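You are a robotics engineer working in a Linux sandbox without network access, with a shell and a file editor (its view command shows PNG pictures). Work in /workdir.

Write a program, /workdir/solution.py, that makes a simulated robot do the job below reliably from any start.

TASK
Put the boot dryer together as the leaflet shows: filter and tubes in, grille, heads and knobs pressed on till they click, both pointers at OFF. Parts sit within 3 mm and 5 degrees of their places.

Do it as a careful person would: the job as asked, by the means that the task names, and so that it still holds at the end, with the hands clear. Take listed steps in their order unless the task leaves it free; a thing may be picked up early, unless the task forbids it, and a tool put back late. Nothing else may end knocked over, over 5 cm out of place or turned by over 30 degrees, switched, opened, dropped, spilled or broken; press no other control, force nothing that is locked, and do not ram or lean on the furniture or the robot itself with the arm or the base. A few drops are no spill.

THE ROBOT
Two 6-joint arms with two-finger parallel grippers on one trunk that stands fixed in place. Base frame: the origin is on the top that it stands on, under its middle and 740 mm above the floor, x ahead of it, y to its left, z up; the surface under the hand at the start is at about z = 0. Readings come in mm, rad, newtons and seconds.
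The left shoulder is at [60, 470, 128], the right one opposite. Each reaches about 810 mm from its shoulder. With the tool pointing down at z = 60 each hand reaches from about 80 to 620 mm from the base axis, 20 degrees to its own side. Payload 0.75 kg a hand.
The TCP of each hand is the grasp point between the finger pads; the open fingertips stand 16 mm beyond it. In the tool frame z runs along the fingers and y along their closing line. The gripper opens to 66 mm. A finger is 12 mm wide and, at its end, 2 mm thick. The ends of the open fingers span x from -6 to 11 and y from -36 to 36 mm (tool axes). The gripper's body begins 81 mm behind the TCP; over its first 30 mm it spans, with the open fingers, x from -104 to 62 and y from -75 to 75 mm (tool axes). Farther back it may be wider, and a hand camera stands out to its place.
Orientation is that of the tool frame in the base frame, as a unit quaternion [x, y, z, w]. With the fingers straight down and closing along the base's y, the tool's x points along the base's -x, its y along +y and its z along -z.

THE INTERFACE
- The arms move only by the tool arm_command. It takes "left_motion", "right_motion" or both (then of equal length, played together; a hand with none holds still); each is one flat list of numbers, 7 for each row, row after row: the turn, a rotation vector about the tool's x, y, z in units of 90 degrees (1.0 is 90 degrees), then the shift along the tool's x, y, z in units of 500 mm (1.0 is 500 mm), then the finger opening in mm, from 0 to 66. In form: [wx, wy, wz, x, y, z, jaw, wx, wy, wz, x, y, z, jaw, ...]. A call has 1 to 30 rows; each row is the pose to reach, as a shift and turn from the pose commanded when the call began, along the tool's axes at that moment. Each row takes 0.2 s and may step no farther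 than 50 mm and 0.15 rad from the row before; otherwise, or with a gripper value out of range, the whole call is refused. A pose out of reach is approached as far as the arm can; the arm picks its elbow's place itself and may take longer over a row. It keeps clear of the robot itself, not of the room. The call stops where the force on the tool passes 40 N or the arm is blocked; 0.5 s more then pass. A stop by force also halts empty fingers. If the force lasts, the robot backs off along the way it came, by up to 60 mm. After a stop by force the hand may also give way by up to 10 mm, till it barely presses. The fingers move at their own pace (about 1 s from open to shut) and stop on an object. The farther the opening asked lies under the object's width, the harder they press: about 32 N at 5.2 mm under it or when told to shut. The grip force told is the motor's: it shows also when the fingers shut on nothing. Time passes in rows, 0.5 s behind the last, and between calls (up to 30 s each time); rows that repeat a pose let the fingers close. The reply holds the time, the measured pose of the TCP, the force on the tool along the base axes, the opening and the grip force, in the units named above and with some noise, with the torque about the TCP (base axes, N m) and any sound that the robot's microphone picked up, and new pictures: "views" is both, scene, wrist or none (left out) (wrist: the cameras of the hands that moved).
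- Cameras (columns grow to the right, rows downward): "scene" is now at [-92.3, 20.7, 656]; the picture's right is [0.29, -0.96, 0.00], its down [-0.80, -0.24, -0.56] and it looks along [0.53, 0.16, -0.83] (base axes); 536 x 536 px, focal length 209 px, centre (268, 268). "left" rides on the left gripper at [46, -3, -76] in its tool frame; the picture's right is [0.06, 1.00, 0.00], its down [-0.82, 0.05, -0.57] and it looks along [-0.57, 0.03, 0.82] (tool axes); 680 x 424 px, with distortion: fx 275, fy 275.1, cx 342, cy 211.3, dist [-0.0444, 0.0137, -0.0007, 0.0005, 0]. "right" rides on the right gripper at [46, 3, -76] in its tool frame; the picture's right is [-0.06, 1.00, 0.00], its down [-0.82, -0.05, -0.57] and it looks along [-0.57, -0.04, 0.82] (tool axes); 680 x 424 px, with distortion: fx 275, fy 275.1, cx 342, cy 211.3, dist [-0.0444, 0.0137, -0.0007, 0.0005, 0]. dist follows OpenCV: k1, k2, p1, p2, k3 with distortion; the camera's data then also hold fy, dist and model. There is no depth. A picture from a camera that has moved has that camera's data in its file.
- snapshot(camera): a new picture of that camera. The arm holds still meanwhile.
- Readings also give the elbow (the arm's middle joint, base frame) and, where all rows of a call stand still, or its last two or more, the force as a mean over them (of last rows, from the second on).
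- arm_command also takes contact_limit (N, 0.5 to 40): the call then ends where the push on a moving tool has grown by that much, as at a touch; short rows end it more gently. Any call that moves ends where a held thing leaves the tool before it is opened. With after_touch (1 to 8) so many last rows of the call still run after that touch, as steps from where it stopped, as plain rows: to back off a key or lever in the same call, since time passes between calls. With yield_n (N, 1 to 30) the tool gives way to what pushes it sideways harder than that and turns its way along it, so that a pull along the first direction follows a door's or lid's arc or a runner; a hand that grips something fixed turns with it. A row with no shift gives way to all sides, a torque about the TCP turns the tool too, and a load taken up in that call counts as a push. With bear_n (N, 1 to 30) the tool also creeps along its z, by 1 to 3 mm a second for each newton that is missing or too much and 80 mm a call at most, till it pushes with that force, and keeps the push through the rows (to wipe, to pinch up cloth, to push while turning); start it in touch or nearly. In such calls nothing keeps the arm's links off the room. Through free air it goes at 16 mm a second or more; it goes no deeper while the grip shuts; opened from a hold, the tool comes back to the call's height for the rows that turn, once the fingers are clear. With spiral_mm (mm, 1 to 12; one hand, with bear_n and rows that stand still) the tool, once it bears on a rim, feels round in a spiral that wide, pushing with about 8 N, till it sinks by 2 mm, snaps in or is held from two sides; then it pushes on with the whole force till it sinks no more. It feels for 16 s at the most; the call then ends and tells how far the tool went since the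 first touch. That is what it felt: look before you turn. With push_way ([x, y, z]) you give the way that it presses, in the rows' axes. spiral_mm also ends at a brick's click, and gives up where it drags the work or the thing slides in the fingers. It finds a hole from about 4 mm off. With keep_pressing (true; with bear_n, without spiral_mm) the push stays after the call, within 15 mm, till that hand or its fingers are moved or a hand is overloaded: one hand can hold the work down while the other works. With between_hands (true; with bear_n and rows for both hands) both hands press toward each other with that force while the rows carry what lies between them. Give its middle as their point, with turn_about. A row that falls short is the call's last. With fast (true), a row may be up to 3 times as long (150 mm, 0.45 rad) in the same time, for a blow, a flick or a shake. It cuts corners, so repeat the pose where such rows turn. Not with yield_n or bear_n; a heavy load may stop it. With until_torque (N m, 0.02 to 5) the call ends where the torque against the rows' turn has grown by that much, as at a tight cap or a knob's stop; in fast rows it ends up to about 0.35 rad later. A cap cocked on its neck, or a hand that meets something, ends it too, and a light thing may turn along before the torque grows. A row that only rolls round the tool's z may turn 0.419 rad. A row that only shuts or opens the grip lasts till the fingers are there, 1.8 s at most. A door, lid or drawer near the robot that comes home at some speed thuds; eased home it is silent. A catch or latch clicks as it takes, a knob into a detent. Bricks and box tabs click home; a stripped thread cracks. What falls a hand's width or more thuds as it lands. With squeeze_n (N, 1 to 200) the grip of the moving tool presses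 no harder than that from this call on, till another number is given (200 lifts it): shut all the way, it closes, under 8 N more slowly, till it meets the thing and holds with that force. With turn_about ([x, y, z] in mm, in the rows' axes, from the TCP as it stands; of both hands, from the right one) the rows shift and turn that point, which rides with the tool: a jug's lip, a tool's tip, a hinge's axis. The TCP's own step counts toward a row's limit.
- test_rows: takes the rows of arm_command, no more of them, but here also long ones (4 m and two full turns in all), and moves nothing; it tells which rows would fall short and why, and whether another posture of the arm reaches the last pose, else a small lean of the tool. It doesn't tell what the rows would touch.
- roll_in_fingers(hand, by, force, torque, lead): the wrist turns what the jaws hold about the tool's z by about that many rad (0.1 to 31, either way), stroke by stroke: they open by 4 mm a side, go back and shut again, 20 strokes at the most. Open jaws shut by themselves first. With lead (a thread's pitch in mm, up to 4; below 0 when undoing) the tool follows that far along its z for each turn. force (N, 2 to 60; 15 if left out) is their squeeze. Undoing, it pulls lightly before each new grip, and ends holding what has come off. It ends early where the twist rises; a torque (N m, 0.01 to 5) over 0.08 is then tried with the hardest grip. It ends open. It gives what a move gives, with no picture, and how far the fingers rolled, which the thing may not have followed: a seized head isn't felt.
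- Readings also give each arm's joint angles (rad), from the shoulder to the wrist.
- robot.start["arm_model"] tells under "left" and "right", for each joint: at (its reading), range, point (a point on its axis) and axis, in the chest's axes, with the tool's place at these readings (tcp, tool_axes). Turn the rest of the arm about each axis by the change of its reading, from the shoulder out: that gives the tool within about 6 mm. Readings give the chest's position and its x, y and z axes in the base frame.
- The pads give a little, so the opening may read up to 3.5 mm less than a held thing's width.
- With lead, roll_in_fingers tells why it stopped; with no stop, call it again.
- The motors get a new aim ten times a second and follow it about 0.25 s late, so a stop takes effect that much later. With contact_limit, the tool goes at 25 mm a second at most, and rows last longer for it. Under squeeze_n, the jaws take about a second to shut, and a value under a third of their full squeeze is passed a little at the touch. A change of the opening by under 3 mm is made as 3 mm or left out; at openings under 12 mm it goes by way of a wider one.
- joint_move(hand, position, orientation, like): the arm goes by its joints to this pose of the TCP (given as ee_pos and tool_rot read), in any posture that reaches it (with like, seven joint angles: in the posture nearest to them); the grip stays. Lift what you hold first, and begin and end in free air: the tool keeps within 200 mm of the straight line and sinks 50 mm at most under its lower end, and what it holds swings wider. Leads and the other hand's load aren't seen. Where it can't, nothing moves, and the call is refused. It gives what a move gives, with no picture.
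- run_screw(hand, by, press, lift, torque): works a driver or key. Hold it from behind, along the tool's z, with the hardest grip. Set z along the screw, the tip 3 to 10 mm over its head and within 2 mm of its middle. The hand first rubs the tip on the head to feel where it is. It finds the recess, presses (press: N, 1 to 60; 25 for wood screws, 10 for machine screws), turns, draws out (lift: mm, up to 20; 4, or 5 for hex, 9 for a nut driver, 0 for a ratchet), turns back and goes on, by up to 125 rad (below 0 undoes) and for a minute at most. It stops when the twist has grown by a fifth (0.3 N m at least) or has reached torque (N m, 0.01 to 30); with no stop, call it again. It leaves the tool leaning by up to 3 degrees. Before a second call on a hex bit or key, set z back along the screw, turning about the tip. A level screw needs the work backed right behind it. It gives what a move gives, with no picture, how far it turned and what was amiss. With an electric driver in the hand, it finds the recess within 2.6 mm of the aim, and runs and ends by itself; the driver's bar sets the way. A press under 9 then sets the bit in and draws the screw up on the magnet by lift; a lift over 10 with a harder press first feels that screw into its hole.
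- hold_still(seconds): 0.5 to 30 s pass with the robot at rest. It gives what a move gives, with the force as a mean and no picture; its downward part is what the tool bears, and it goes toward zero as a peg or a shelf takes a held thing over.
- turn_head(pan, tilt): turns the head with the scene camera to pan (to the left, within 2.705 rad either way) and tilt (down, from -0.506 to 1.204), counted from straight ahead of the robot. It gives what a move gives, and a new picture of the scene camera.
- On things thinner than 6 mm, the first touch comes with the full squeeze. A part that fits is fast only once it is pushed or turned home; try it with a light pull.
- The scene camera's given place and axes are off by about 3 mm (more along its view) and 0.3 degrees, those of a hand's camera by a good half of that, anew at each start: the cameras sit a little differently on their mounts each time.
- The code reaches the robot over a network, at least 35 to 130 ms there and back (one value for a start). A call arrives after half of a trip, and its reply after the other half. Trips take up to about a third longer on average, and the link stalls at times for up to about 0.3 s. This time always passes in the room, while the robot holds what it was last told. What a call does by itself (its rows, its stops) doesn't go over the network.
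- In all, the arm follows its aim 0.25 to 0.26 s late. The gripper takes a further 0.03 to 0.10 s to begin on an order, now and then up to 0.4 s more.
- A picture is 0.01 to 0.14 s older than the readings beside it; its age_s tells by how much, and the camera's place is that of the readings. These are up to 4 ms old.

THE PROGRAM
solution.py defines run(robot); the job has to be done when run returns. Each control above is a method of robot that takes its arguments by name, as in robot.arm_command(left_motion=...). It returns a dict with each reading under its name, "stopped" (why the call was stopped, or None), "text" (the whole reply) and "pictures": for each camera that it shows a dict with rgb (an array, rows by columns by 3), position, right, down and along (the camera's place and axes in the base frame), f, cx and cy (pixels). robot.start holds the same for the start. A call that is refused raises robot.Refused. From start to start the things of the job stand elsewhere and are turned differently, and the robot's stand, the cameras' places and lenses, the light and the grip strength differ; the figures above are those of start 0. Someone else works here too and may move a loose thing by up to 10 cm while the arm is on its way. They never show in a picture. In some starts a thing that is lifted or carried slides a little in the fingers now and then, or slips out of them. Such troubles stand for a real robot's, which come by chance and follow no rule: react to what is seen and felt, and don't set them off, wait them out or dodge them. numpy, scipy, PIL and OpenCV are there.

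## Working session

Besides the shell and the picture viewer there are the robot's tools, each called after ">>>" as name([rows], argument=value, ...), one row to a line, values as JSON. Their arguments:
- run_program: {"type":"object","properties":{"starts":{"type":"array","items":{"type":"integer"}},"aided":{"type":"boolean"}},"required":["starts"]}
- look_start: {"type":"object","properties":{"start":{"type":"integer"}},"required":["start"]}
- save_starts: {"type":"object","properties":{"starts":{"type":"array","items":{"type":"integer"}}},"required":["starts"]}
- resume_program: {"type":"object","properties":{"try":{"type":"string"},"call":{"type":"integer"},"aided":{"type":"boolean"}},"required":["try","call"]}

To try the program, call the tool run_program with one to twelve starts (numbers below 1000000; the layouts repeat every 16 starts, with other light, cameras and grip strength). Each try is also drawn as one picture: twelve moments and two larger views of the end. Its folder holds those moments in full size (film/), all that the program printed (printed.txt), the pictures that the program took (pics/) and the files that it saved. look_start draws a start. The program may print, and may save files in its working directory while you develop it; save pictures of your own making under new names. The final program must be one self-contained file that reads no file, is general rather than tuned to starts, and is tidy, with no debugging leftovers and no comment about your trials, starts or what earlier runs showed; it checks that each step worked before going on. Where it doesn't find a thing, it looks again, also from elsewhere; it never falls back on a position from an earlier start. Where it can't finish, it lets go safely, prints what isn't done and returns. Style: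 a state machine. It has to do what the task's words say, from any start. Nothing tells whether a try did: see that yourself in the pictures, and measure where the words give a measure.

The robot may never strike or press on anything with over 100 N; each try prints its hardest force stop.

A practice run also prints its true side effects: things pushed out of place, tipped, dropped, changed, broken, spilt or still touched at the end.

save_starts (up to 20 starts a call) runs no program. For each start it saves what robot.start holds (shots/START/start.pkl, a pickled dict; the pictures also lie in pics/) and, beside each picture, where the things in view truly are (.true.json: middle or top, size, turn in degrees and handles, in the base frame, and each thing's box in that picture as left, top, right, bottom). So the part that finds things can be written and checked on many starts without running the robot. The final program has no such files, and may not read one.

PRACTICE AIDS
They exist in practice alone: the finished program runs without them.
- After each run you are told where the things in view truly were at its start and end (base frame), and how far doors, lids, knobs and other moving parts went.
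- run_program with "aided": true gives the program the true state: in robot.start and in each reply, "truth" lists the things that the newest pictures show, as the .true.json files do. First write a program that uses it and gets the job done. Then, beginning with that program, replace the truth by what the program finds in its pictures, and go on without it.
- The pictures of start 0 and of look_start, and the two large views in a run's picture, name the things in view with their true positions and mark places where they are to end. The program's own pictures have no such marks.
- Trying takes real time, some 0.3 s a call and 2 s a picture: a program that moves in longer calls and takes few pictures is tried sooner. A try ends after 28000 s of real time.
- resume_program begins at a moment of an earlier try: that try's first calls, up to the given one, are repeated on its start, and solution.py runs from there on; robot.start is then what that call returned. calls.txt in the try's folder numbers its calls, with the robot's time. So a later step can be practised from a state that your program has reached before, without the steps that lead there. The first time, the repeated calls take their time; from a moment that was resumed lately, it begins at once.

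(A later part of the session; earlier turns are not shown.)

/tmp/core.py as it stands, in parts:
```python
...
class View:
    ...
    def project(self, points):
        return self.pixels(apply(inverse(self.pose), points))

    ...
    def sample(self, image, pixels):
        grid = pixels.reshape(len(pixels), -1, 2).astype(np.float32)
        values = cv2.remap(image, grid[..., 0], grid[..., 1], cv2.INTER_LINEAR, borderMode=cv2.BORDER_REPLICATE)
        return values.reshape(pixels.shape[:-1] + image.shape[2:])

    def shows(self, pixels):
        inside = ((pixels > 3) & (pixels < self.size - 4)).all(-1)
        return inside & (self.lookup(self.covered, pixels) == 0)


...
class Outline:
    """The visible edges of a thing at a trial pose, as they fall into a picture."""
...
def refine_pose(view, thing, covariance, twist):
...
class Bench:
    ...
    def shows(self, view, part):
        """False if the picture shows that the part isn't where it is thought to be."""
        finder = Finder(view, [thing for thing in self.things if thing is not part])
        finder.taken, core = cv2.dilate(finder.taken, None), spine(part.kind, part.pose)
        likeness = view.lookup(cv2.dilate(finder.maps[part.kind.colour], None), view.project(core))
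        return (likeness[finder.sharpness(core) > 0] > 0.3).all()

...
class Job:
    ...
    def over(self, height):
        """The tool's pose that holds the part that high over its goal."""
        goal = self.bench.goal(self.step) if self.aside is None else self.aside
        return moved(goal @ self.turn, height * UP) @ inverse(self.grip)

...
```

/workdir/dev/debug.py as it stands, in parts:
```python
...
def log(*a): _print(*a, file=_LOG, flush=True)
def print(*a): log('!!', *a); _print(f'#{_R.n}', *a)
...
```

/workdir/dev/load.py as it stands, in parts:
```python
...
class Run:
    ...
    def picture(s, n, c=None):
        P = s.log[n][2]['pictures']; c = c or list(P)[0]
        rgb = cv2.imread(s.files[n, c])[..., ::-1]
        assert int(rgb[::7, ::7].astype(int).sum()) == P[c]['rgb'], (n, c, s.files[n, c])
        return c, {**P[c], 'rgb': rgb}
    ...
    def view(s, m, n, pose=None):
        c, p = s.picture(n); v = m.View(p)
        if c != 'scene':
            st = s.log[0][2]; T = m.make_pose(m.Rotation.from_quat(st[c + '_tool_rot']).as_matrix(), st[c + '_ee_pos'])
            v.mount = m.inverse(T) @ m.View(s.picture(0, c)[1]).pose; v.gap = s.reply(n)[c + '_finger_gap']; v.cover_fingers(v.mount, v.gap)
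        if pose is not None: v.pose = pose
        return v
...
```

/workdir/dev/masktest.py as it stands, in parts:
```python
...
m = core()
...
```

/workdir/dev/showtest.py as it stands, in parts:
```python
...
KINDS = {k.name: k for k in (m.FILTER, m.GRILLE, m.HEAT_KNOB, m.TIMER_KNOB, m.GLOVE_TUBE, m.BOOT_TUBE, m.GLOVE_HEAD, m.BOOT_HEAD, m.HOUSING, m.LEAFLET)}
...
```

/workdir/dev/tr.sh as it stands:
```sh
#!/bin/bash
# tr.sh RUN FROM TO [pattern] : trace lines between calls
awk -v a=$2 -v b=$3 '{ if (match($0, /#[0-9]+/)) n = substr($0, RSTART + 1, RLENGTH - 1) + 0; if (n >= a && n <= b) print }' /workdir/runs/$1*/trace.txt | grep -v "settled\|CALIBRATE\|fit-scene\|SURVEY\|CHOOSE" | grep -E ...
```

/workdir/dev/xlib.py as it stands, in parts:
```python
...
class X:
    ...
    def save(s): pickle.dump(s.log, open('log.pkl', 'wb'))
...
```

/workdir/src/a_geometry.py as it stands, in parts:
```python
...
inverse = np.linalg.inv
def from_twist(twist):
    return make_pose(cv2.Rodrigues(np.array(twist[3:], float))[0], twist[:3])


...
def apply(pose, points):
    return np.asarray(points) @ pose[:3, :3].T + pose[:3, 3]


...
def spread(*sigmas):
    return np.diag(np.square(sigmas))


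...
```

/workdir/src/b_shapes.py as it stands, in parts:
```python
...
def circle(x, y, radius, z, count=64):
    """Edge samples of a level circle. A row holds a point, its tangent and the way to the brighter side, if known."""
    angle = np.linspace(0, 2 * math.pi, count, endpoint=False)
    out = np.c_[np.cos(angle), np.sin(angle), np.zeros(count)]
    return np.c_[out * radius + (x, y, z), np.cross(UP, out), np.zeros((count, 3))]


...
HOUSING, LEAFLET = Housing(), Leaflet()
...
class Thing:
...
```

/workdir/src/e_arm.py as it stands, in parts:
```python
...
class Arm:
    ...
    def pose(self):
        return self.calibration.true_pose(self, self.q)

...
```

```bash
cd /workdir; ls runs | tail -9; W=170 dev/tr.sh 018_start36 95 190 | head -120
```

```text
017_start9
018_start32
018_start33
018_start34
018_start35
018_start36
018_start37
018_start38
018_start39
 #95 fit dryer base: m=0.93 n=363 s=0.58 d=[-0. 0. -0.] [0.1 0.1 0. ]
 #95 fit air filter: m=0.84 n=134 s=0.49 d=[-0.8 -0. -0.3] [-0.1 -0.4 0. ]
 RESULT air filter@[402.2 2.1 76.6] lean 0 yaw 143.3 rel [ 0.5 0.6 -0.3] survey turn -132.0 truth [396.0, 7.0, 77.0] yaw 168.0 tilt 0
 lost glove tube@[294.8 255. 55. ] lean 0 yaw 0.0
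#98 SEARCH
 #102 fit dryer base: m=0.95 n=137 s=0.54 d=[0.8 0.3 0.7] [ 0. -0.1 0. ]
 #104 fit dryer base: m=0.77 n=484 s=0.46 d=[-0.5 -0.1 0.1] [-0.1 0. 0.1]
 #106 fit dryer base: m=0.84 n=495 s=0.51 d=[ 1.2 -0.3 1.2] [ 0.1 -0.1 -0.1]
 #108 fit dryer base: m=0.85 n=286 s=0.48 d=[ 1.1 -1. -0.2] [-0. 0. -0.2]
 #110 fit dryer base: m=0.93 n=264 s=0.59 d=[-0.5 -0.6 -0.3] [-0. 0.1 -0. ]
 #114 fit dryer base: m=0.97 n=254 s=0.60 d=[-1. -0.3 -0.3] [ 0. 0.1 -0. ]
 #116 fit dryer base: m=0.95 n=376 s=0.62 d=[-0.9 -0.6 0.7] [-0.1 0.2 -0.1]
 #118 fit dryer base: m=0.83 n=481 s=0.41 d=[-4. 0.3 5.1] [ 0. 0.5 -0. ]
 #120 fit dryer base: m=0.82 n=478 s=0.47 d=[-0. 0.8 0.7] [ 0.2 -0.1 0.1]
 #123 fit dryer base: none
 #124 search ['glove tube'] 1.15 
 glove tube@[294.8 255. 55. ] lean 0 yaw 0.0 r=1.16 truth [287.0, 258.0, 55.0] yaw -5.0 tilt 0
#124 APPROACH right filter grille@[180. 50.2 13.5] lean 0 yaw 0.0 tilt 20 aside=False
 #127 fit filter grille: m=0.99 n=115 s=0.58 d=[ 7.1 4.8 -0.7] [-0. -0.1 -0.1]
#128 TAKE
 #130 fit filter grille: m=0.99 n=114 s=0.60 d=[ 0.3 -0. -0.2] [-0.1 -0. -0. ]
#134 LIFT
 #136 fit filter grille: m=1.00 n=77 s=0.60 d=[ 0.8 -0.4 -0.4] [-0.1 0. 0. ]
 #136 fit filter grille: m=1.00 n=77 s=0.60 d=[ 0.8 -0.4 -0.4] [-0.1 0. 0. ]
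 pads in part [-0.2 2.4 19.2] gap 56.6 filter grille@[186. 52.7 51.1] lean 1 yaw 0.1 truth [180.0, 56.0, 51.0] yaw -147.0 tilt 1
#136 CARRY
 #138 fit filter grille: m=0.91 n=78 s=0.54 d=[-0. 0. -0.] [0. 0.1 0. ]
 #138 fit filter grille: m=0.91 n=78 s=0.54 d=[-0. 0. -0.] [0. 0.1 0. ]
 pads in part [-0.2 2.4 19.3] gap 56.6 filter grille@[401.1 1.2 125.3] lean 0 yaw -12.5 truth [396.0, 6.0, 125.0] yaw -159.0 tilt 0
 #138 fit dryer base: m=0.92 n=200 s=0.56 d=[ 1.2 0.3 -0.1] [ 0.1 -0.2 -0.3]
#138 ALIGN
 #141 fit filter grille: m=0.94 n=78 s=0.56 d=[-0. -0. 0.1] [ 0.1 -0. -0. ]
 #141 fit filter grille: m=0.94 n=78 s=0.56 d=[-0. -0. 0.1] [ 0.1 -0. 0. ]
 pads in part [-0.2 2.5 19.1] gap 56.6 filter grille@[401.3 4. 114.5] lean 1 yaw -12.6 truth [396.0, 8.0, 114.0] yaw -159.0 tilt 1
 #141 fit dryer base: m=0.92 n=256 s=0.58 d=[-0.2 0.1 -0. ] [ 0. 0. -0.]
#147 PRESS
 #148 push 0 h=18.3 off [-0.4 -0. ] F [1. 1.8 2.1] gap 56.6
 #149 push 0 h=12.9 off [-0.3 -0.4] F [0.1 0.1 2.2] gap 56.6
 #150 push 0 h=7.5 off [ 0.3 -0.3] F [0.4 1.1 1.2] gap 56.6
 #151 push 0 h=1.3 off [ 0.2 -0.9] F [1.4 2. 2.1] gap 56.6
 #152 push 0 h=0.9 off [0.8 0.2] F [-1.6 -1.2 13.3] gap 56.6
 #153 push 4 h=0.9 off [0.9 0.3] F [-0.8 -1.5 13.2] gap 56.6
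 #154 push 7 h=0.7 off [0.9 0.3] F [ 0.6 -0.3 17.1] gap 56.6
 #155 push 10 h=0.5 off [ 0.5 -0. ] F [-2.9 -2.4 16.9] gap 56.6
 #156 t=348.2 arm_command {} | heard: snap
 #156 push 14 h=-0.8 off [ 0.6 -0.3] F [-0.3 -0.3 20.5] gap 56.6
#160 VERIFY
 #161 fit dryer base: m=0.97 n=320 s=0.62 d=[0.2 0.4 0.3] [ 0.1 -0. -0. ]
 #161 fit filter grille: m=0.96 n=114 s=0.56 d=[-0.2 0.1 0.3] [ 0. 0.2 -0. ]
 RESULT filter grille@[401.2 2.5 79.8] lean 0 yaw -12.6 rel [-0.2 -0.1 0.3] survey turn 72.2 truth [396.0, 7.0, 80.0] yaw -159.0 tilt 0
 lost glove tube@[294.8 255. 55. ] lean 0 yaw 0.0
#164 SEARCH
 #167 fit dryer base: m=0.83 n=429 s=0.50 d=[ 0.7 -0.2 0.6] [-0. -0.1 0.1]
 #169 fit dryer base: m=0.94 n=218 s=0.60 d=[-0.4 -0.5 -0.6] [-0. 0.1 -0. ]
 #171 fit dryer base: m=0.76 n=438 s=0.46 d=[-0.3 -0.6 0.5] [-0.1 -0.1 0. ]
 #174 fit dryer base: m=0.90 n=152 s=0.52 d=[ 0.5 -0.3 -0. ] [-0. -0. -0.1]
 #176 fit dryer base: m=0.96 n=432 s=0.61 d=[ 0.2 -0.4 -0.2] [-0. -0. 0.]
 #181 fit dryer base: m=0.97 n=436 s=0.55 d=[-1.1 1.1 0.6] [ 0. 0.1 -0.1]
 #184 fit dryer base: m=0.79 n=330 s=0.49 d=[-0.3 -0.2 -0.2] [-0. -0.1 0.1]
 #186 fit dryer base: m=0.99 n=212 s=0.59 d=[-0.5 -0. 0. ] [0. 0.1 0. ]
 #188 fit dryer base: m=1.00 n=187 s=0.65 d=[0.1 0.1 0.4] [ 0. 0.1 -0.1]
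 #190 fit dryer base: none
```

```bash
cd /workdir; W=170 dev/tr.sh 018_start36 191 300 | grep -v "push 0\|push 4" | head -130
```

```text
 #192 search ['glove tube'] 1.15
 #192 search ['glove tube'] 0.95 
 glove tube@[293.1 254.2 55. ] lean 0 yaw 0.0 r=1.10 truth [287.0, 258.0, 55.0] yaw -5.0 tilt 0
#192 APPROACH left heat knob@[ 235.2 -161.6 10.2] lean 0 yaw 0.0 tilt 30 aside=False
 #195 fit heat knob: m=0.80 n=166 s=0.39 d=[-0.8 1.3 -1.3] [ 0.3 0.2 -0. ]
#196 APPROACH left heat knob@[ 234.6 -160.8 9.9] lean 0 yaw -29.6 tilt 30 aside=False
 #198 fit heat knob: m=0.84 n=165 s=0.39 d=[ 0.5 -0.2 -0.5] [0.2 0.2 0. ]
#199 TAKE
 #201 fit heat knob: m=0.71 n=160 s=0.34 d=[-0.1 0. -0.2] [ 0.1 0.1 -0. ]
#205 LIFT
 #207 fit heat knob: m=0.83 n=88 s=0.39 d=[-1. 2.3 0.8] [ 0.7 0.3 -0. ]
 #207 fit heat knob: m=0.80 n=87 s=0.41 d=[-1.1 2.4 0.9] [ 0.8 0.2 -0. ]
 pads in part [ 1.6 -3. 16.9] gap 30.8 heat knob@[ 234.8 -158. 45.4] lean 2 yaw -27.6 truth [230.0, -155.0, 45.0] yaw -29.0 tilt 1
#207 CARRY
 #209 fit heat knob: m=0.80 n=89 s=0.36 d=[-0.1 0.1 0.1] [0.2 0.1 0. ]
 #209 fit heat knob: m=0.78 n=90 s=0.36 d=[-0.1 0.2 0.1] [ 0.2 0.1 -0. ]
 pads in part [ 1.7 -3. 16.8] gap 30.8 heat knob@[406.7 88.8 142. ] lean 1 yaw -85.1 truth [401.0, 93.0, 141.0] yaw -86.0 tilt 1
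 #209 fit dryer base: m=0.84 n=195 s=0.50 d=[ 0.2 -0.2 0.3] [0.1 0. 0.1]
#209 ALIGN
 #212 fit heat knob: m=0.82 n=88 s=0.37 d=[-0.3 0.2 0.1] [0.1 0.1 0. ]
 #212 fit heat knob: m=0.82 n=88 s=0.37 d=[-0.3 0.2 0.2] [0.1 0.1 0. ]
 pads in part [ 1.9 -3.2 16.7] gap 30.8 heat knob@[384.5 67.7 103. ] lean 0 yaw -84.1 truth [379.0, 71.0, 102.0] yaw -85.0 tilt 2
 #212 fit dryer base: m=0.91 n=85 s=0.49 d=[0.5 0.2 0.2] [ 0.1 0. -0. ]
#218 PRESS
 #222 push 7 h=14.0 off [ 1. -1.2] F [ 1.8 -1.4 11.8] gap 30.8
 #224 fit heat knob: m=0.78 n=89 s=0.37 d=[-0.3 0.1 0.2] [0.1 0.3 0. ]
 #224 fit heat knob: m=0.75 n=89 s=0.37 d=[-0.3 0.1 0.2] [-0. 0.4 0. ]
 pads in part [ 2.1 -3.3 16.6] gap 30.8 heat knob@[385.8 66.6 91.4] lean 1 yaw -83.9 truth [380.0, 70.0, 90.0] yaw -86.0 tilt 1
 #224 fit dryer base: m=0.82 n=79 s=0.47 d=[ 0.1 0.1 -0. ] [ 0. 0. -0.]
#224 ALIGN
 #227 fit heat knob: m=0.73 n=90 s=0.37 d=[ 0.1 -0.1 -0. ] [-0.1 0.1 -0. ]
 #227 fit heat knob: m=0.74 n=89 s=0.38 d=[ 0. -0.1 -0. ] [-0.2 0.1 -0. ]
 pads in part [ 2. -3.3 16.6] gap 30.8 heat knob@[385.8 67. 104. ] lean 0 yaw -84.8 truth [380.0, 71.0, 103.0] yaw -87.0 tilt 2
 #227 fit dryer base: m=0.91 n=95 s=0.48 d=[-0.1 -0.1 -0.3] [-0. 0.1 -0. ]
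#229 PRESS
 #233 push 7 h=14.3 off [ 0.1 -0.1] F [ 1.3 -0.3 6.4] gap 30.8
 #234 push 10 h=14.3 off [ 0.1 -0.1] F [-0.1 1.5 10.9] gap 30.8
 #236 fit heat knob: m=0.80 n=90 s=0.37 d=[-0.1 0.1 0.1] [-0.1 0.2 -0. ]
 #236 fit heat knob: m=0.79 n=90 s=0.37 d=[-0.1 0.1 0.1] [-0.1 0.2 -0. ]
 pads in part [ 2.1 -3.4 16.5] gap 30.8 heat knob@[385.4 67.4 91.6] lean 0 yaw -84.8 truth [380.0, 71.0, 90.0] yaw -86.0 tilt 2
 #236 fit dryer base: m=0.84 n=79 s=0.44 d=[0.2 0.4 0.2] [ 0.1 -0.1 0. ]
#236 ALIGN
 #239 fit heat knob: m=0.77 n=90 s=0.37 d=[ 0.1 -0.1 -0.1] [ 0.1 -0.2 -0. ]
 #239 fit heat knob: m=0.71 n=90 s=0.38 d=[ 0. -0. -0.] [ 0.2 -0.2 0. ]
 pads in part [ 2. -3.3 16.6] gap 30.8 heat knob@[385.1 67.3 104.8] lean 0 yaw -84.3 truth [380.0, 71.0, 104.0] yaw -86.0 tilt 2
 #239 fit dryer base: m=0.91 n=93 s=0.52 d=[ 0.1 -0.2 -0.1] [-0. 0. -0.1]
#243 PRESS
 #247 fit heat knob: m=0.74 n=89 s=0.36 d=[-0.1 0.1 0.1] [0.1 0.2 0. ]
 #247 fit heat knob: m=0.76 n=89 s=0.36 d=[-0.1 0.1 0.1] [0. 0.3 0. ]
 pads in part [ 2.1 -3.3 16.5] gap 30.8 heat knob@[385.7 66.2 90.9] lean 0 yaw -84.0 truth [380.0, 70.0, 90.0] yaw -86.0 tilt 1
 #247 fit dryer base: m=0.86 n=80 s=0.47 d=[ 0. 0.2 -0. ] [0. 0. 0.]
#247 ALIGN
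 #250 fit heat knob: m=0.80 n=90 s=0.37 d=[ 0.1 -0.1 -0.1] [-0. -0. -0.]
 #250 fit heat knob: m=0.79 n=89 s=0.37 d=[ 0.2 -0.1 -0.1] [-0.1 -0. -0. ]
 pads in part [ 2. -3.2 16.6] gap 30.8 heat knob@[386. 67.5 104.2] lean 0 yaw -85.1 truth [381.0, 71.0, 103.0] yaw -86.0 tilt 2
 #250 fit dryer base: m=0.92 n=92 s=0.52 d=[-0.1 -0.1 -0.1] [-0. 0. -0.]
#256 PRESS
 #261 fit heat knob: m=0.76 n=88 s=0.36 d=[-0. 0.3 0.1] [ 0.2 0. -0. ]
 #261 fit heat knob: m=0.75 n=89 s=0.37 d=[-0. 0.3 0.1] [ 0.3 -0. -0. ]
 pads in part [ 2. -3.5 16.5] gap 30.8 heat knob@[384.3 67.3 91.3] lean 0 yaw -83.8 truth [379.0, 70.0, 90.0] yaw -86.0 tilt 2
 #261 fit dryer base: m=0.87 n=77 s=0.46 d=[0.1 0.1 0.1] [ 0.1 -0. -0. ]
!! press: the heat knob doesn't go in
#261 RECOVER
 lost glove tube@[293.1 254.2 55. ] lean 0 yaw 0.0
#266 CARRY
 #269 fit heat knob: m=0.83 n=90 s=0.37 d=[ 0.2 -0.3 -0.2] [-0. -0.2 -0. ]
 #269 fit heat knob: m=0.82 n=90 s=0.37 d=[ 0.3 -0.3 -0.2] [ 0. -0.2 0. ]
 pads in part [ 1.7 -3.2 16.7] gap 30.8 heat knob@[406.7 88. 146.5] lean 0 yaw -83.9 truth [401.0, 92.0, 145.0] yaw -86.0 tilt 2
 #269 fit dryer base: m=0.83 n=203 s=0.53 d=[-0.2 0.4 0.1] [ 0.1 -0. -0.1]
#269 ALIGN
 #272 fit heat knob: m=0.82 n=90 s=0.38 d=[-0.2 -0.1 0.1] [-0.1 0.1 0. ]
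 #272 fit heat knob: m=0.82 n=90 s=0.39 d=[-0.2 -0.1 0.1] [-0.2 0.1 0. ]
 pads in part [ 1.9 -3.2 16.6] gap 30.8 heat knob@[384.4 67.5 102.1] lean 0 yaw -85.0 truth [379.0, 71.0, 100.0] yaw -87.0 tilt 2
 #272 fit dryer base: m=0.77 n=88 s=0.47 d=[0. 0.1 0.1] [ 0. -0. -0.]
#274 PRESS
 #280 fit heat knob: m=0.76 n=90 s=0.36 d=[-0.2 0.2 0.1] [-0.1 0.2 0. ]
 #280 fit heat knob: m=0.77 n=90 s=0.36 d=[-0.2 0.1 0.1] [-0.2 0.3 -0. ]
 pads in part [ 2.1 -3.3 16.5] gap 30.8 heat knob@[387.6 66.9 91. ] lean 0 yaw -85.1 truth [382.0, 71.0, 90.0] yaw -87.0 tilt 2
 #280 fit dryer base: m=0.82 n=84 s=0.46 d=[ 0. 0. -0.1] [0. 0.1 0.1]
#280 ALIGN
 #283 fit heat knob: m=0.74 n=90 s=0.38 d=[ 0.1 -0.1 -0.1] [ 0.1 -0.1 0. ]
 #283 fit heat knob: m=0.74 n=90 s=0.39 d=[ 0.1 -0.1 -0.1] [ 0.1 -0.1 0. ]
 pads in part [ 2. -3.2 16.6] gap 30.8 heat knob@[385.8 67.8 103.5] lean 0 yaw -83.9 truth [380.0, 71.0, 102.0] yaw -86.0 tilt 1
 #283 fit dryer base: m=0.90 n=92 s=0.50 d=[ 0.2 -0.2 -0.1] [-0. 0. -0.]
#287 PRESS
 #292 fit heat knob: m=0.76 n=90 s=0.37 d=[-0. 0.2 0. ] [ 0. 0.1 -0. ]
 #292 fit heat knob: m=0.76 n=90 s=0.37 d=[-0. 0.2 0. ] [-0.1 0.2 -0. ]
 pads in part [ 1.9 -3.4 16.6] gap 30.8 heat knob@[386.3 66.2 91.6] lean 0 yaw -84.2 truth [380.0, 70.0, 90.0] yaw -87.0 tilt 2
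 #292 fit dryer base: m=0.87 n=78 s=0.44 d=[0.1 0.3 0.1] [0. 0. 0.]
#292 ALIGN
 #295 fit heat knob: m=0.77 n=90 s=0.37 d=[-0.1 -0.1 0. ] [0. 0.1 0. ]
 #295 fit heat knob: m=0.76 n=90 s=0.37 d=[-0. -0.1 -0. ] [0. 0.1 0. ]
 pads in part [ 2. -3.3 16.5] gap 30.8 heat knob@[384.3 66.9 103.4] lean 0 yaw -84.7 truth [379.0, 70.0, 102.0] yaw -87.0 tilt 2
 #295 fit dryer base: m=0.92 n=99 s=0.54 d=[-0.1 -0.4 -0.3] [-0.1 0.1 -0.1]
#299 PRESS
```

```bash
cd /workdir; cat dev/crop.py; cat dev/load.py; O=1 python dev/crop.py 018_start36:227 018_start36:209; ls -la /tmp/a.png
```

```text
import sys; sys.path.insert(0,'/workdir/dev')
from showtest import *
# crop.py RUN:call ... : crops round the last fitted part of that call, raw (top) 
out = []
for a in sys.argv[1:]:
    name, n = a.split(':'); R = Run(name); n = int(n)
    n = min(f[0] for f in R.fits if f[0] >= n and f[1] != 'dryer base'); a = f'{name}:{n}'; f = [f for f in R.fits if f[0] == n and f[1] != 'dryer base'][-1]
    v = R.view(m, n, f[4]); k = KINDS[f[1]]; P = f[2] @ m.from_twist(f[6]['twist']) if f[6] else f[2]
    c = v.project((P @ k.middle)[:3, 3]); r = int(275 / np.linalg.norm((P @ k.middle)[:3, 3] - v.pose[:3, 3]) * (max(k.radius, k.height / 2) * 1.6 + 6))
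    img = cv2.getRectSubPix(np.ascontiguousarray(R.picture(n)[1]['rgb'][..., ::-1]), (2 * r, 2 * r), tuple(map(float, c))); s = 300 / (2 * r)
    img = cv2.resize(img, (300, 300), interpolation=cv2.INTER_CUBIC)
    if os.environ.get('O'):
        for p in m.Outline(v, m.Thing(k, P), P).pixels: cv2.circle(img, tuple(((p - c + r) * s).astype(int)), 1, (0, 255, 0), -1)
    cv2.putText(img, a[-11:], (3, 14), 0, 0.45, (0, 255, 255)); out.append(img)
W = min(5, len(out)); out += [out[0] * 0] * (-len(out) % W)
cv2.imwrite('/tmp/a.png', np.vstack([np.hstack(out[i:i + W]) for i in range(0, len(out), W)]))
import sys, pickle, glob, os, importlib.util, numpy as np, cv2
np.set_printoptions(precision=2, suppress=True, linewidth=200)
def core():
    src = ''.join(open(f).read() for f in sorted(glob.glob('/workdir/src/*.py')))
    open('/tmp/core.py', 'w').write(src)
    spec = importlib.util.spec_from_file_location('core', '/tmp/core.py'); m = importlib.util.module_from_spec(spec); sys.modules['core'] = m; spec.loader.exec_module(m); return m
class Run:
    def __init__(s, name):
        s.dir = glob.glob(f'/workdir/runs/{name}*')[0] if not os.path.isdir(f'/workdir/runs/{name}') else f'/workdir/runs/{name}'
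        s.log, s.fits = pickle.load(open(s.dir + '/log.pkl', 'rb')); s.files = {}
        left = {c: sorted(glob.glob(f'{s.dir}/pics/*_{c}.png'), key=lambda f: int(os.path.basename(f).split('_')[0])) for c in ('left', 'right', 'scene')}
        for n, (name, kw, r) in enumerate(s.log):
            for c in r.get('pictures', {}):
                if left[c]: s.files[n, c] = left[c].pop(0)
    def picture(s, n, c=None):
        P = s.log[n][2]['pictures']; c = c or list(P)[0]
        rgb = cv2.imread(s.files[n, c])[..., ::-1]
        assert int(rgb[::7, ::7].astype(int).sum()) == P[c]['rgb'], (n, c, s.files[n, c])
        return c, {**P[c], 'rgb': rgb}
    def reply(s, n):
        while 'clock' not in s.log[n][2]: n -= 1
        return s.log[n][2]
    def view(s, m, n, pose=None):
        c, p = s.picture(n); v = m.View(p)
        if c != 'scene':
            st = s.log[0][2]; T = m.make_pose(m.Rotation.from_quat(st[c + '_tool_rot']).as_matrix(), st[c + '_ee_pos'])
            v.mount = m.inverse(T) @ m.View(s.picture(0, c)[1]).pose; v.gap = s.reply(n)[c + '_finger_gap']; v.cover_fingers(v.mount, v.gap)
        if pose is not None: v.pose = pose
        return v
import json
def shot(i):
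    st = pickle.load(open(f'/workdir/shots/{i}/start.pkl', 'rb')); T = json.load(open(f'/workdir/shots/{i}/pics/000_scene.true.json'))
    return st, (T if isinstance(T, list) else T.get('things', T))
SHOTS = sorted(int(os.path.basename(d)) for d in glob.glob('/workdir/shots/*'))
-rw-r--r-- 1 agent agent 220701 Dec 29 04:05 /tmp/a.png
```

```bash
cd /workdir; cat dev/showtest.py | head -40; cat > dev/over.py <<'EOF'
import sys; sys.path.insert(0,'/workdir/dev')
from showtest import *
# over.py RUN:call [x0,y0,x1,y1] : whole picture with all the fits of that call drawn
name, n = sys.argv[1].split(':'); R = Run(name); n = int(n)
box = [int(v) for v in sys.argv[2].split(',')] if len(sys.argv) > 2 else None
img = np.ascontiguousarray(R.picture(n)[1]['rgb'][..., ::-1]); s = 2 if not box else max(2, int(1100 / (box[2] - box[0])))
img = cv2.resize(img, None, fx=s, fy=s, interpolation=cv2.INTER_CUBIC)
last = {f[1]: f for f in R.fits if f[0] == n}
K = dict(KINDS); K['dryer base'] = m.HOUSING; K['leaflet'] = m.LEAFLET
for f in last.values():
    v = R.view(m, n, f[4]); v.blockers = [m.Thing(K[a], p) for a, p in f[5]]
    P = f[2] @ m.from_twist(f[6]['twist']) if f[6] else f[2]
    for p in m.Outline(v, m.Thing(K[f[1]], P), P).pixels: cv2.circle(img, tuple(((p + .5) * s - .5).round().astype(int)), 1, (0, 255, 0), -1)
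    if f[1] == 'dryer base':
        for x, y, r, a, b in m.HOUSING.SHAFTS:
            for z in (a, b):
                for p in v.project(m.apply(P, m.circle(x, y, r, z, 12)[:, :3])): cv2.circle(img, tuple(((p + .5) * s - .5).round().astype(int)), 1, (255, 0, 255), -1)
if box: img = img[box[1] * s:box[3] * s, box[0] * s:box[2] * s]
cv2.imwrite('/tmp/a.png', img)
EOF
python dev/over.py 018_start36:227
```

```text
import sys; sys.path.insert(0,'/workdir/dev')
from masktest import *
KINDS = {k.name: k for k in (m.FILTER, m.GRILLE, m.HEAT_KNOB, m.TIMER_KNOB, m.GLOVE_TUBE, m.BOOT_TUBE, m.GLOVE_HEAD, m.BOOT_HEAD, m.HOUSING, m.LEAFLET)}
def bench_at(R, n):
    S = pickle.load(open(R.dir + '/states.pkl', 'rb')); st = [s for s in S if s[0] < n][-1]
    r, arms, cal = arms_at(R, n); b = m.Bench(r, arms, cal)
    b.things += [m.Thing(KINDS[k], p) for k, p in st[2]]
    b.dryer = next(t for t in b.things if t.kind is m.HOUSING); b.leaflet = next((t for t in b.things if t.kind is m.LEAFLET), None)
    return b, b.mask_robot(R.view(m, n))
if __name__ == '__main__':
    out = []
    for a in sys.argv[1:]:
        name, n = a.split(':'); R = Run(name); n = int(n); b, v = bench_at(R, n)
        img = np.ascontiguousarray(R.picture(n)[1]['rgb'][..., ::-1]); F = m.Finder(v, [b.dryer, b.leaflet])
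        c = v.project(b.dryer.pose[:3, 3] + (0, 0, 90)).astype(int); crop = lambda im: cv2.resize(im[c[1]-50:c[1]+40, c[0]-60:c[0]+60], None, fx=5, fy=5, interpolation=cv2.INTER_NEAREST)
        A = crop(img); W = crop(np.repeat((F.maps['white'] * 255).astype(np.uint8)[..., None], 3, 2))
        for p in b.things:
            if p.kind not in (m.HOUSING, m.LEAFLET) and not b.shows(v, p):
                core = v.project(m.apply(p.pose, np.outer(np.linspace(0.25, 0.7, 5) * p.kind.height, m.UP)))
                print(a, p.kind.name, p.pose[:3, 3], v.lookup(F.tones, core).round(2).tolist())
                for q in core: cv2.circle(A, tuple(((q - c + (60.5, 50.5)) * 5).astype(int)), 2, (0, 0, 255), -1)
        out.append(np.vstack([A, W]))
    cv2.imwrite('/tmp/a.png', np.hstack(out))
```

View /tmp/a.png

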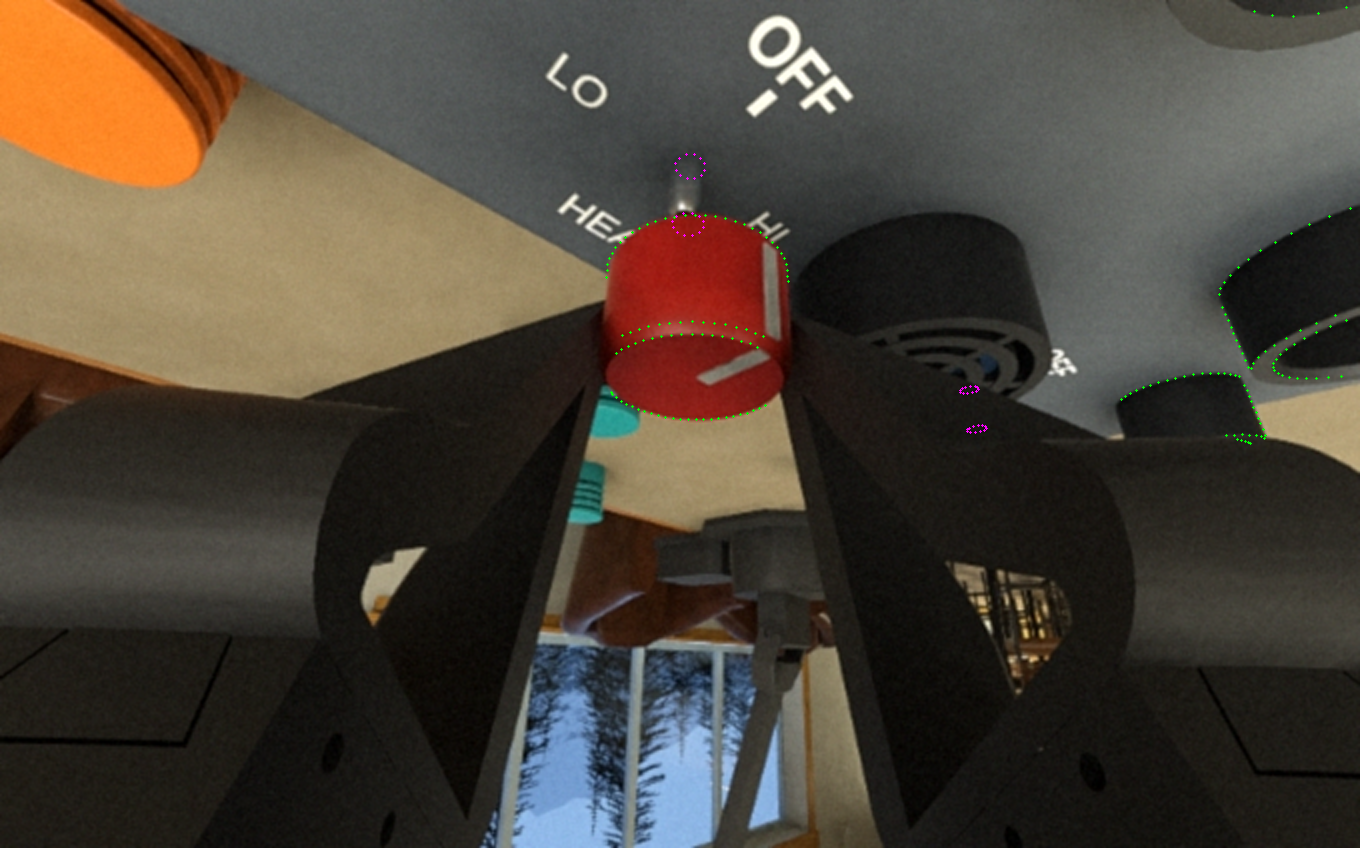

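```bash
cd /workdir; W=170 dev/tr.sh 018_start37 385 470 | grep -v "push 0" | head -70; echo; W=170 dev/tr.sh 018_start36 455 480 | head -30
```

```text
#388 VERIFY
 #389 fit dryer base: m=0.77 n=250 s=0.49 d=[-0.3 -0. 0. ] [-0. 0.1 -0. ]
 #389 fit boot tube: m=0.90 n=346 s=0.58 d=[-0.3 0.4 0.4] [ 0. 0.2 -0. ]
 RESULT boot tube@[368.4 70.1 148.9] lean 0 yaw -28.4 rel [0.4 0.1 0.4] survey turn -120.3 truth [360.0, 61.0, 149.0] yaw 94.0 tilt 0
#391 APPROACH left boot tube@[226.4 376.4 82.5] lean 0 yaw 0.0 tilt 40 aside=False
 #393 fit boot tube: m=0.92 n=395 s=0.59 d=[-1.1 -2.3 0.1] [0. 0.1 0. ]
#394 TAKE
 #396 fit boot tube: m=0.90 n=375 s=0.55 d=[ 0.2 0. -0. ] [ 0. -0.1 -0. ]
#400 LIFT
 #402 fit boot tube: m=0.71 n=180 s=0.32 d=[-1.7 -0.4 0.9] [-1. -0.9 0. ]
 #402 fit boot tube: m=0.71 n=181 s=0.34 d=[-1.8 -0.4 0.9] [-1. -0.8 0. ]
 pads in part [ 2.8 -1.8 107.7] gap 38.3 boot tube@[221.7 376.7 127.1] lean 1 yaw 0.2 truth [213.0, 366.0, 127.0] yaw 98.0 tilt 1
#402 CARRY
 #405 fit boot tube: m=0.73 n=175 s=0.38 d=[-3.9 -1.1 -0.3] [-0.3 1.9 0. ]
 #405 fit boot tube: m=0.41 n=186 s=0.25 d=[-10.1 -3.2 -3.6] [-0.8 3.5 0.1]
 pads in part [ 3.2 -1.2 108.1] gap 38.3 boot tube@[415.4 -10.9 228.4] lean 3 yaw 127.7 truth [407.0, -20.0, 228.0] yaw -138.0 tilt 2
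 #405 fit dryer base: m=0.72 n=60 s=0.30 d=[-0.2 -0.5 0.3] [-0. -0. -0.]
#405 ALIGN
 #408 fit boot tube: m=0.74 n=175 s=0.40 d=[-0.3 0.3 0. ] [ 0.1 0.1 -0. ]
 #408 fit boot tube: m=0.73 n=176 s=0.40 d=[-0.3 0.4 0. ] [ 0.1 0.1 -0. ]
 pads in part [ 3.3 -1.3 108.1] gap 38.3 boot tube@[373.6 -47.7 172.7] lean 1 yaw 128.3 truth [366.0, -56.0, 172.0] yaw -137.0 tilt 1
 #408 fit dryer base: none
#411 PRESS
 #414 push 4 h=23.2 off [-1. 0.] F [ 2.8 -9.7 4.6] gap 38.3
 #415 push 7 h=23.2 off [-1.2 0.2] F [ 1.6 -1.9 3.8] gap 38.3
 #416 push 10 h=23.1 off [-1.2 0.5] F [ 0.5 -0.5 6.9] gap 38.3
 #417 push 14 h=23.3 off [-1.8 1.1] F [ 2.1 -2.8 10.5] gap 38.3
 #419 fit boot tube: m=0.76 n=174 s=0.39 d=[-0.3 0.1 0. ] [ 0. 0.1 -0. ]
 #419 fit boot tube: m=0.76 n=174 s=0.39 d=[-0.3 0.2 0. ] [ 0.1 0.1 -0. ]
 pads in part [ 3.3 -1.3 108.1] gap 38.3 boot tube@[370. -45.9 174.1] lean 0 yaw 128.0 truth [362.0, -54.0, 174.0] yaw -137.0 tilt 0
 #419 fit dryer base: none
#419 ALIGN
 #422 fit boot tube: m=0.74 n=174 s=0.40 d=[-0.1 0.1 -0. ] [ 0. 0. -0.]
 #422 fit boot tube: m=0.73 n=174 s=0.40 d=[-0.1 0.1 -0. ] [ 0. 0. -0.]
 pads in part [ 3.3 -1.3 108.1] gap 38.3 boot tube@[371.8 -48.4 176.9] lean 1 yaw 128.2 truth [364.0, -57.0, 176.0] yaw -137.0 tilt 1
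 #422 fit dryer base: none
#424 PRESS
 #427 push 4 h=23.2 off [-0.5 2. ] F [-1. 2.6 -1. ] gap 38.3
 #428 push 7 h=23.2 off [-0.5 1.9] F [ 1.6 -7.9 7.2] gap 38.3
 #430 fit boot tube: m=0.76 n=174 s=0.39 d=[ 0.1 0.1 -0. ] [ 0. -0. -0.]
 #430 fit boot tube: m=0.75 n=174 s=0.40 d=[0.1 0.1 0. ] [ 0. -0. 0.]
 pads in part [ 3.3 -1.4 108.1] gap 38.3 boot tube@[370.9 -45.5 171.6] lean 0 yaw 127.9 truth [363.0, -54.0, 171.0] yaw -137.0 tilt 1
 #430 fit dryer base: none
#430 ALIGN
 #433 fit boot tube: m=0.75 n=174 s=0.39 d=[-0. -0.1 -0. ] [-0. 0. 0.]
 #433 fit boot tube: m=0.76 n=174 s=0.39 d=[ 0. -0.1 -0. ] [-0. -0. 0.]
 pads in part [ 3.3 -1.3 108.1] gap 38.3 boot tube@[372.7 -48.7 176. ] lean 1 yaw 128.0 truth [365.0, -57.0, 175.0] yaw -137.0 tilt 1
 #433 fit dryer base: none
#435 PRESS
 #437 push 4 h=23.6 off [-0.9 -0.3] F [ 1.3 -4.5 0.7] gap 38.3
 #438 push 2 h=23.6 off [-0.9 -0.2] F [ 1.6 -2.9 -0.1] gap 38.3
 #439 push 5 h=23.1 off [-1.4 0.5] F [0.7 0.5 1.5] gap 38.3
 #440 push 9 h=23.2 off [-3.1 2.6] F [-2.4 7.3 -0.5] gap 38.3
 #441 push 12 h=23.2 off [-2.5 2.2] F [-0.3 -0.3 7.1] gap 38.3
 #443 fit boot tube: m=0.79 n=185 s=0.41 d=[0.2 0.2 0. ] [ 0.1 -0.1 -0. ]
 #443 fit boot tube: m=0.79 n=185 s=0.41 d=[0.2 0.3 0. ] [ 0.1 -0.1 -0. ]
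 pads in part [ 3.3 -1.3 108.1] gap 38.3 boot tube@[369.8 -46.4 171.3] lean 0 yaw 128.2 truth [362.0, -55.0, 171.0] yaw -137.0 tilt 1
 #443 fit dryer base: none
#443 ALIGN
 #446 fit boot tube: m=0.77 n=185 s=0.40 d=[ 0. -0. -0.] [-0. -0. 0.]
 #446 fit boot tube: m=0.78 n=186 s=0.40 d=[ 0. -0.1 -0. ] [-0. -0. 0.]
 pads in part [ 3.3 -1.3 108.1] gap 38.3 boot tube@[370.7 -49.2 173.2] lean 1 yaw 127.5 truth [363.0, -58.0, 173.0] yaw -138.0 tilt 1
 #446 fit dryer base: none
#448 PRESS
 #451 push 4 h=23.0 off [ 0.2 -0.8] F [ 2.1 -7.9 3.4] gap 38.3
 #452 push 7 h=23.0 off [-0. -0.7] F [ 3.3 -6.1 4.9] gap 38.3
 #453 push 10 h=22.9 off [-0. -0.6] F [ 1.7 -8. 11.4] gap 38.3
 #455 fit boot tube: m=0.77 n=185 s=0.40 d=[-0.1 0.1 0. ] [ 0. 0. -0.]
 #455 fit boot tube: m=0.78 n=185 s=0.40 d=[-0.1 0.1 -0. ] [ 0. 0. -0.]
 pads in part [ 3.3 -1.3 108.1] gap 38.3 boot tube@[371.6 -47.9 171.5] lean 0 yaw 127.7 truth [364.0, -56.0, 171.0] yaw -138.0 tilt 0

 #457 fit dryer base: none
 #459 fit dryer base: m=0.98 n=426 s=0.58 d=[ 0.5 0.4 -0.1] [ 0. 0. -0.2]
 #461 fit dryer base: m=0.99 n=211 s=0.58 d=[-1.2 -0.5 -0.1] [-0. 0.1 0.1]
 #462 search ['glove tube'] 1.15
 #462 search ['glove tube'] 0.95 
 glove tube@[294.8 255. 55. ] lean 0 yaw 0.0 r=1.11 truth [287.0, 258.0, 55.0] yaw -5.0 tilt 0
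#462 APPROACH right timer knob@[ 234.9 -266.7 10.2] lean 0 yaw 0.0 tilt 10 aside=False
 #464 fit timer knob: m=0.76 n=176 s=0.35 d=[-0.8 2.6 0.7] [-0.3 -0. -0. ]
#465 APPROACH right timer knob@[ 234.2 -264.2 10.4] lean 0 yaw 175.7 tilt 10 aside=False
 #468 fit timer knob: m=0.68 n=175 s=0.36 d=[0.3 0.2 0.1] [-0.1 -0.2 -0. ]
#469 TAKE
 #471 fit timer knob: m=0.01 n=175 s=0.01 d=[-0.1 -0.1 0. ] [ 0. -0. -0.]
!! take: the timer knob isn't where it was
#471 RECOVER
 lost timer knob@[ 234. -264.3 10.4] lean 0 yaw 175.6
 lost glove tube@[294.8 255. 55. ] lean 0 yaw 0.0
#477 SEARCH
```

```bash
cd /workdir; grep -h "spiral_mm" runs/*/trace.txt | cut -c1-330 | head -14; python dev/over.py 018_start37:408
```

```text
   #291 t=420.0 arm_command {'bear_n': 9, 'spiral_mm': 5, 'push_way': [0.6299296240311113, -0.04741536331231349, 0.7752034907622541]} | the left tool went since the first touch: [-1.1, -0.3, -0.9]
   #521 t=996.2 arm_command {'bear_n': 9, 'spiral_mm': 5, 'push_way': [0.7797096925860469, 0.5750948231709673, 0.24762620953632142]} | stops so far: 2, the hardest at 82 N
   #113 t=228.1 arm_command {'bear_n': 9, 'spiral_mm': 5, 'push_way': [0.1538404425249953, -0.023303690187881625, 0.9878208624377907]} | the left tool went since the first touch: [2.7, 1.2, 0.1]
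   #176 t=314.5 arm_command {'bear_n': 9, 'spiral_mm': 5, 'push_way': [0.14721410131778892, -0.017182476964827813, 0.9889553937658407]} | the left tool went since the first touch: [1.1, -0.7, -0.1]
   #238 t=399.8 arm_command {'bear_n': 9, 'spiral_mm': 5, 'push_way': [0.11884984243038338, -0.023609370309971338, 0.9926315089638448]} | the left tool went since the first touch: [2.1, -0.5, 0.0]
   #294 t=480.6 arm_command {'bear_n': 9, 'spiral_mm': 5, 'push_way': [0.1290492434995645, -0.02171623253540695, 0.9914003721991729]} | the left tool went since the first touch: [2.4, -1.8, -0.1]
```

View /tmp/a.png

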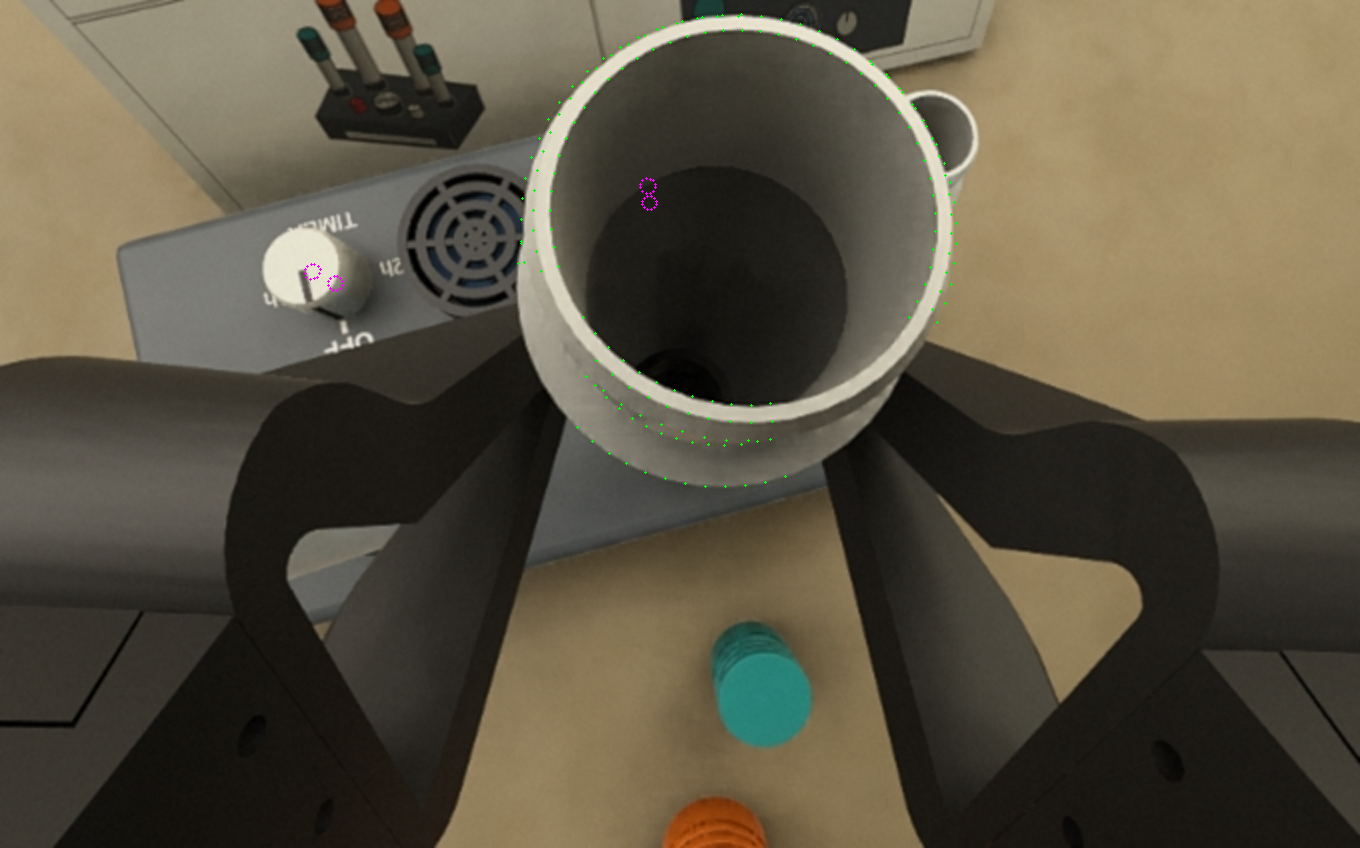

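```bash
cd /workdir; cat > dev/deck.py <<'EOF'
import sys; sys.path.insert(0,'/workdir/dev')
from showtest import *
views = []
for d in sorted(glob.glob('/workdir/runs/018_*')):
    R = Run(os.path.basename(d)); k = 0
    for f in R.fits:
        if f[1] == 'dryer base' and f[6] and f[6]['count'] > 380 and f[6]['matched'] > 0.85 and f[0] < 110 and 'scene' not in R.log[f[0]][2]['pictures']:
            v = R.view(m, f[0], f[4]); v.blockers = [m.Thing(KINDS[a], p) for a, p in f[5]]
            P = f[2] @ m.from_twist(f[6]['twist'])
            g = m.refine_pose(v, m.Thing(m.HOUSING, P), m.spread(3, 3, 3, .03, .03, .03), np.zeros(6))
            views.append((os.path.basename(d), f[0], v, P @ m.from_twist(g.twist)))
print(len(views)); pickle.dump([(a, n, v.pose, P, [(b.kind.name, b.pose) for b in v.blockers]) for a, n, v, P in views], open('/tmp/deckviews.pkl', 'wb'))
S = 4; xs, ys = np.arange(-170, 170, 1 / S), np.arange(100, -100, -1 / S)
pts = np.stack([*np.meshgrid(xs, ys), np.full((len(ys), len(xs)), 66.0)], -1)
stack = []
for a, n, v, P in views:
    eye = m.apply(m.inverse(P), v.pose[:3, 3])
    if np.linalg.norm(eye - (0, 0, 66)) > 330: continue
    px = v.project(m.apply(P, pts.reshape(-1, 3))).reshape(len(ys), len(xs), 2)
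    im = v.sample(v.rgb, px).mean(-1); ok = v.shows(px)
    im = im / np.median(im[ok & (np.abs(pts[..., 0]) < 150) & (np.abs(pts[..., 1]) < 80)]) * 90
    stack.append(np.where(ok, im, np.nan).astype(np.float32))
print(len(stack)); M = np.nanmedian(stack, 0); np.save('/tmp/deck.npy', M)
cv2.imwrite('/tmp/a.png', np.clip(np.nan_to_num(M), 0, 255).astype(np.uint8))
EOF
python dev/deck.py 2>&1 | grep -v Warn
```

```text
47
35
```

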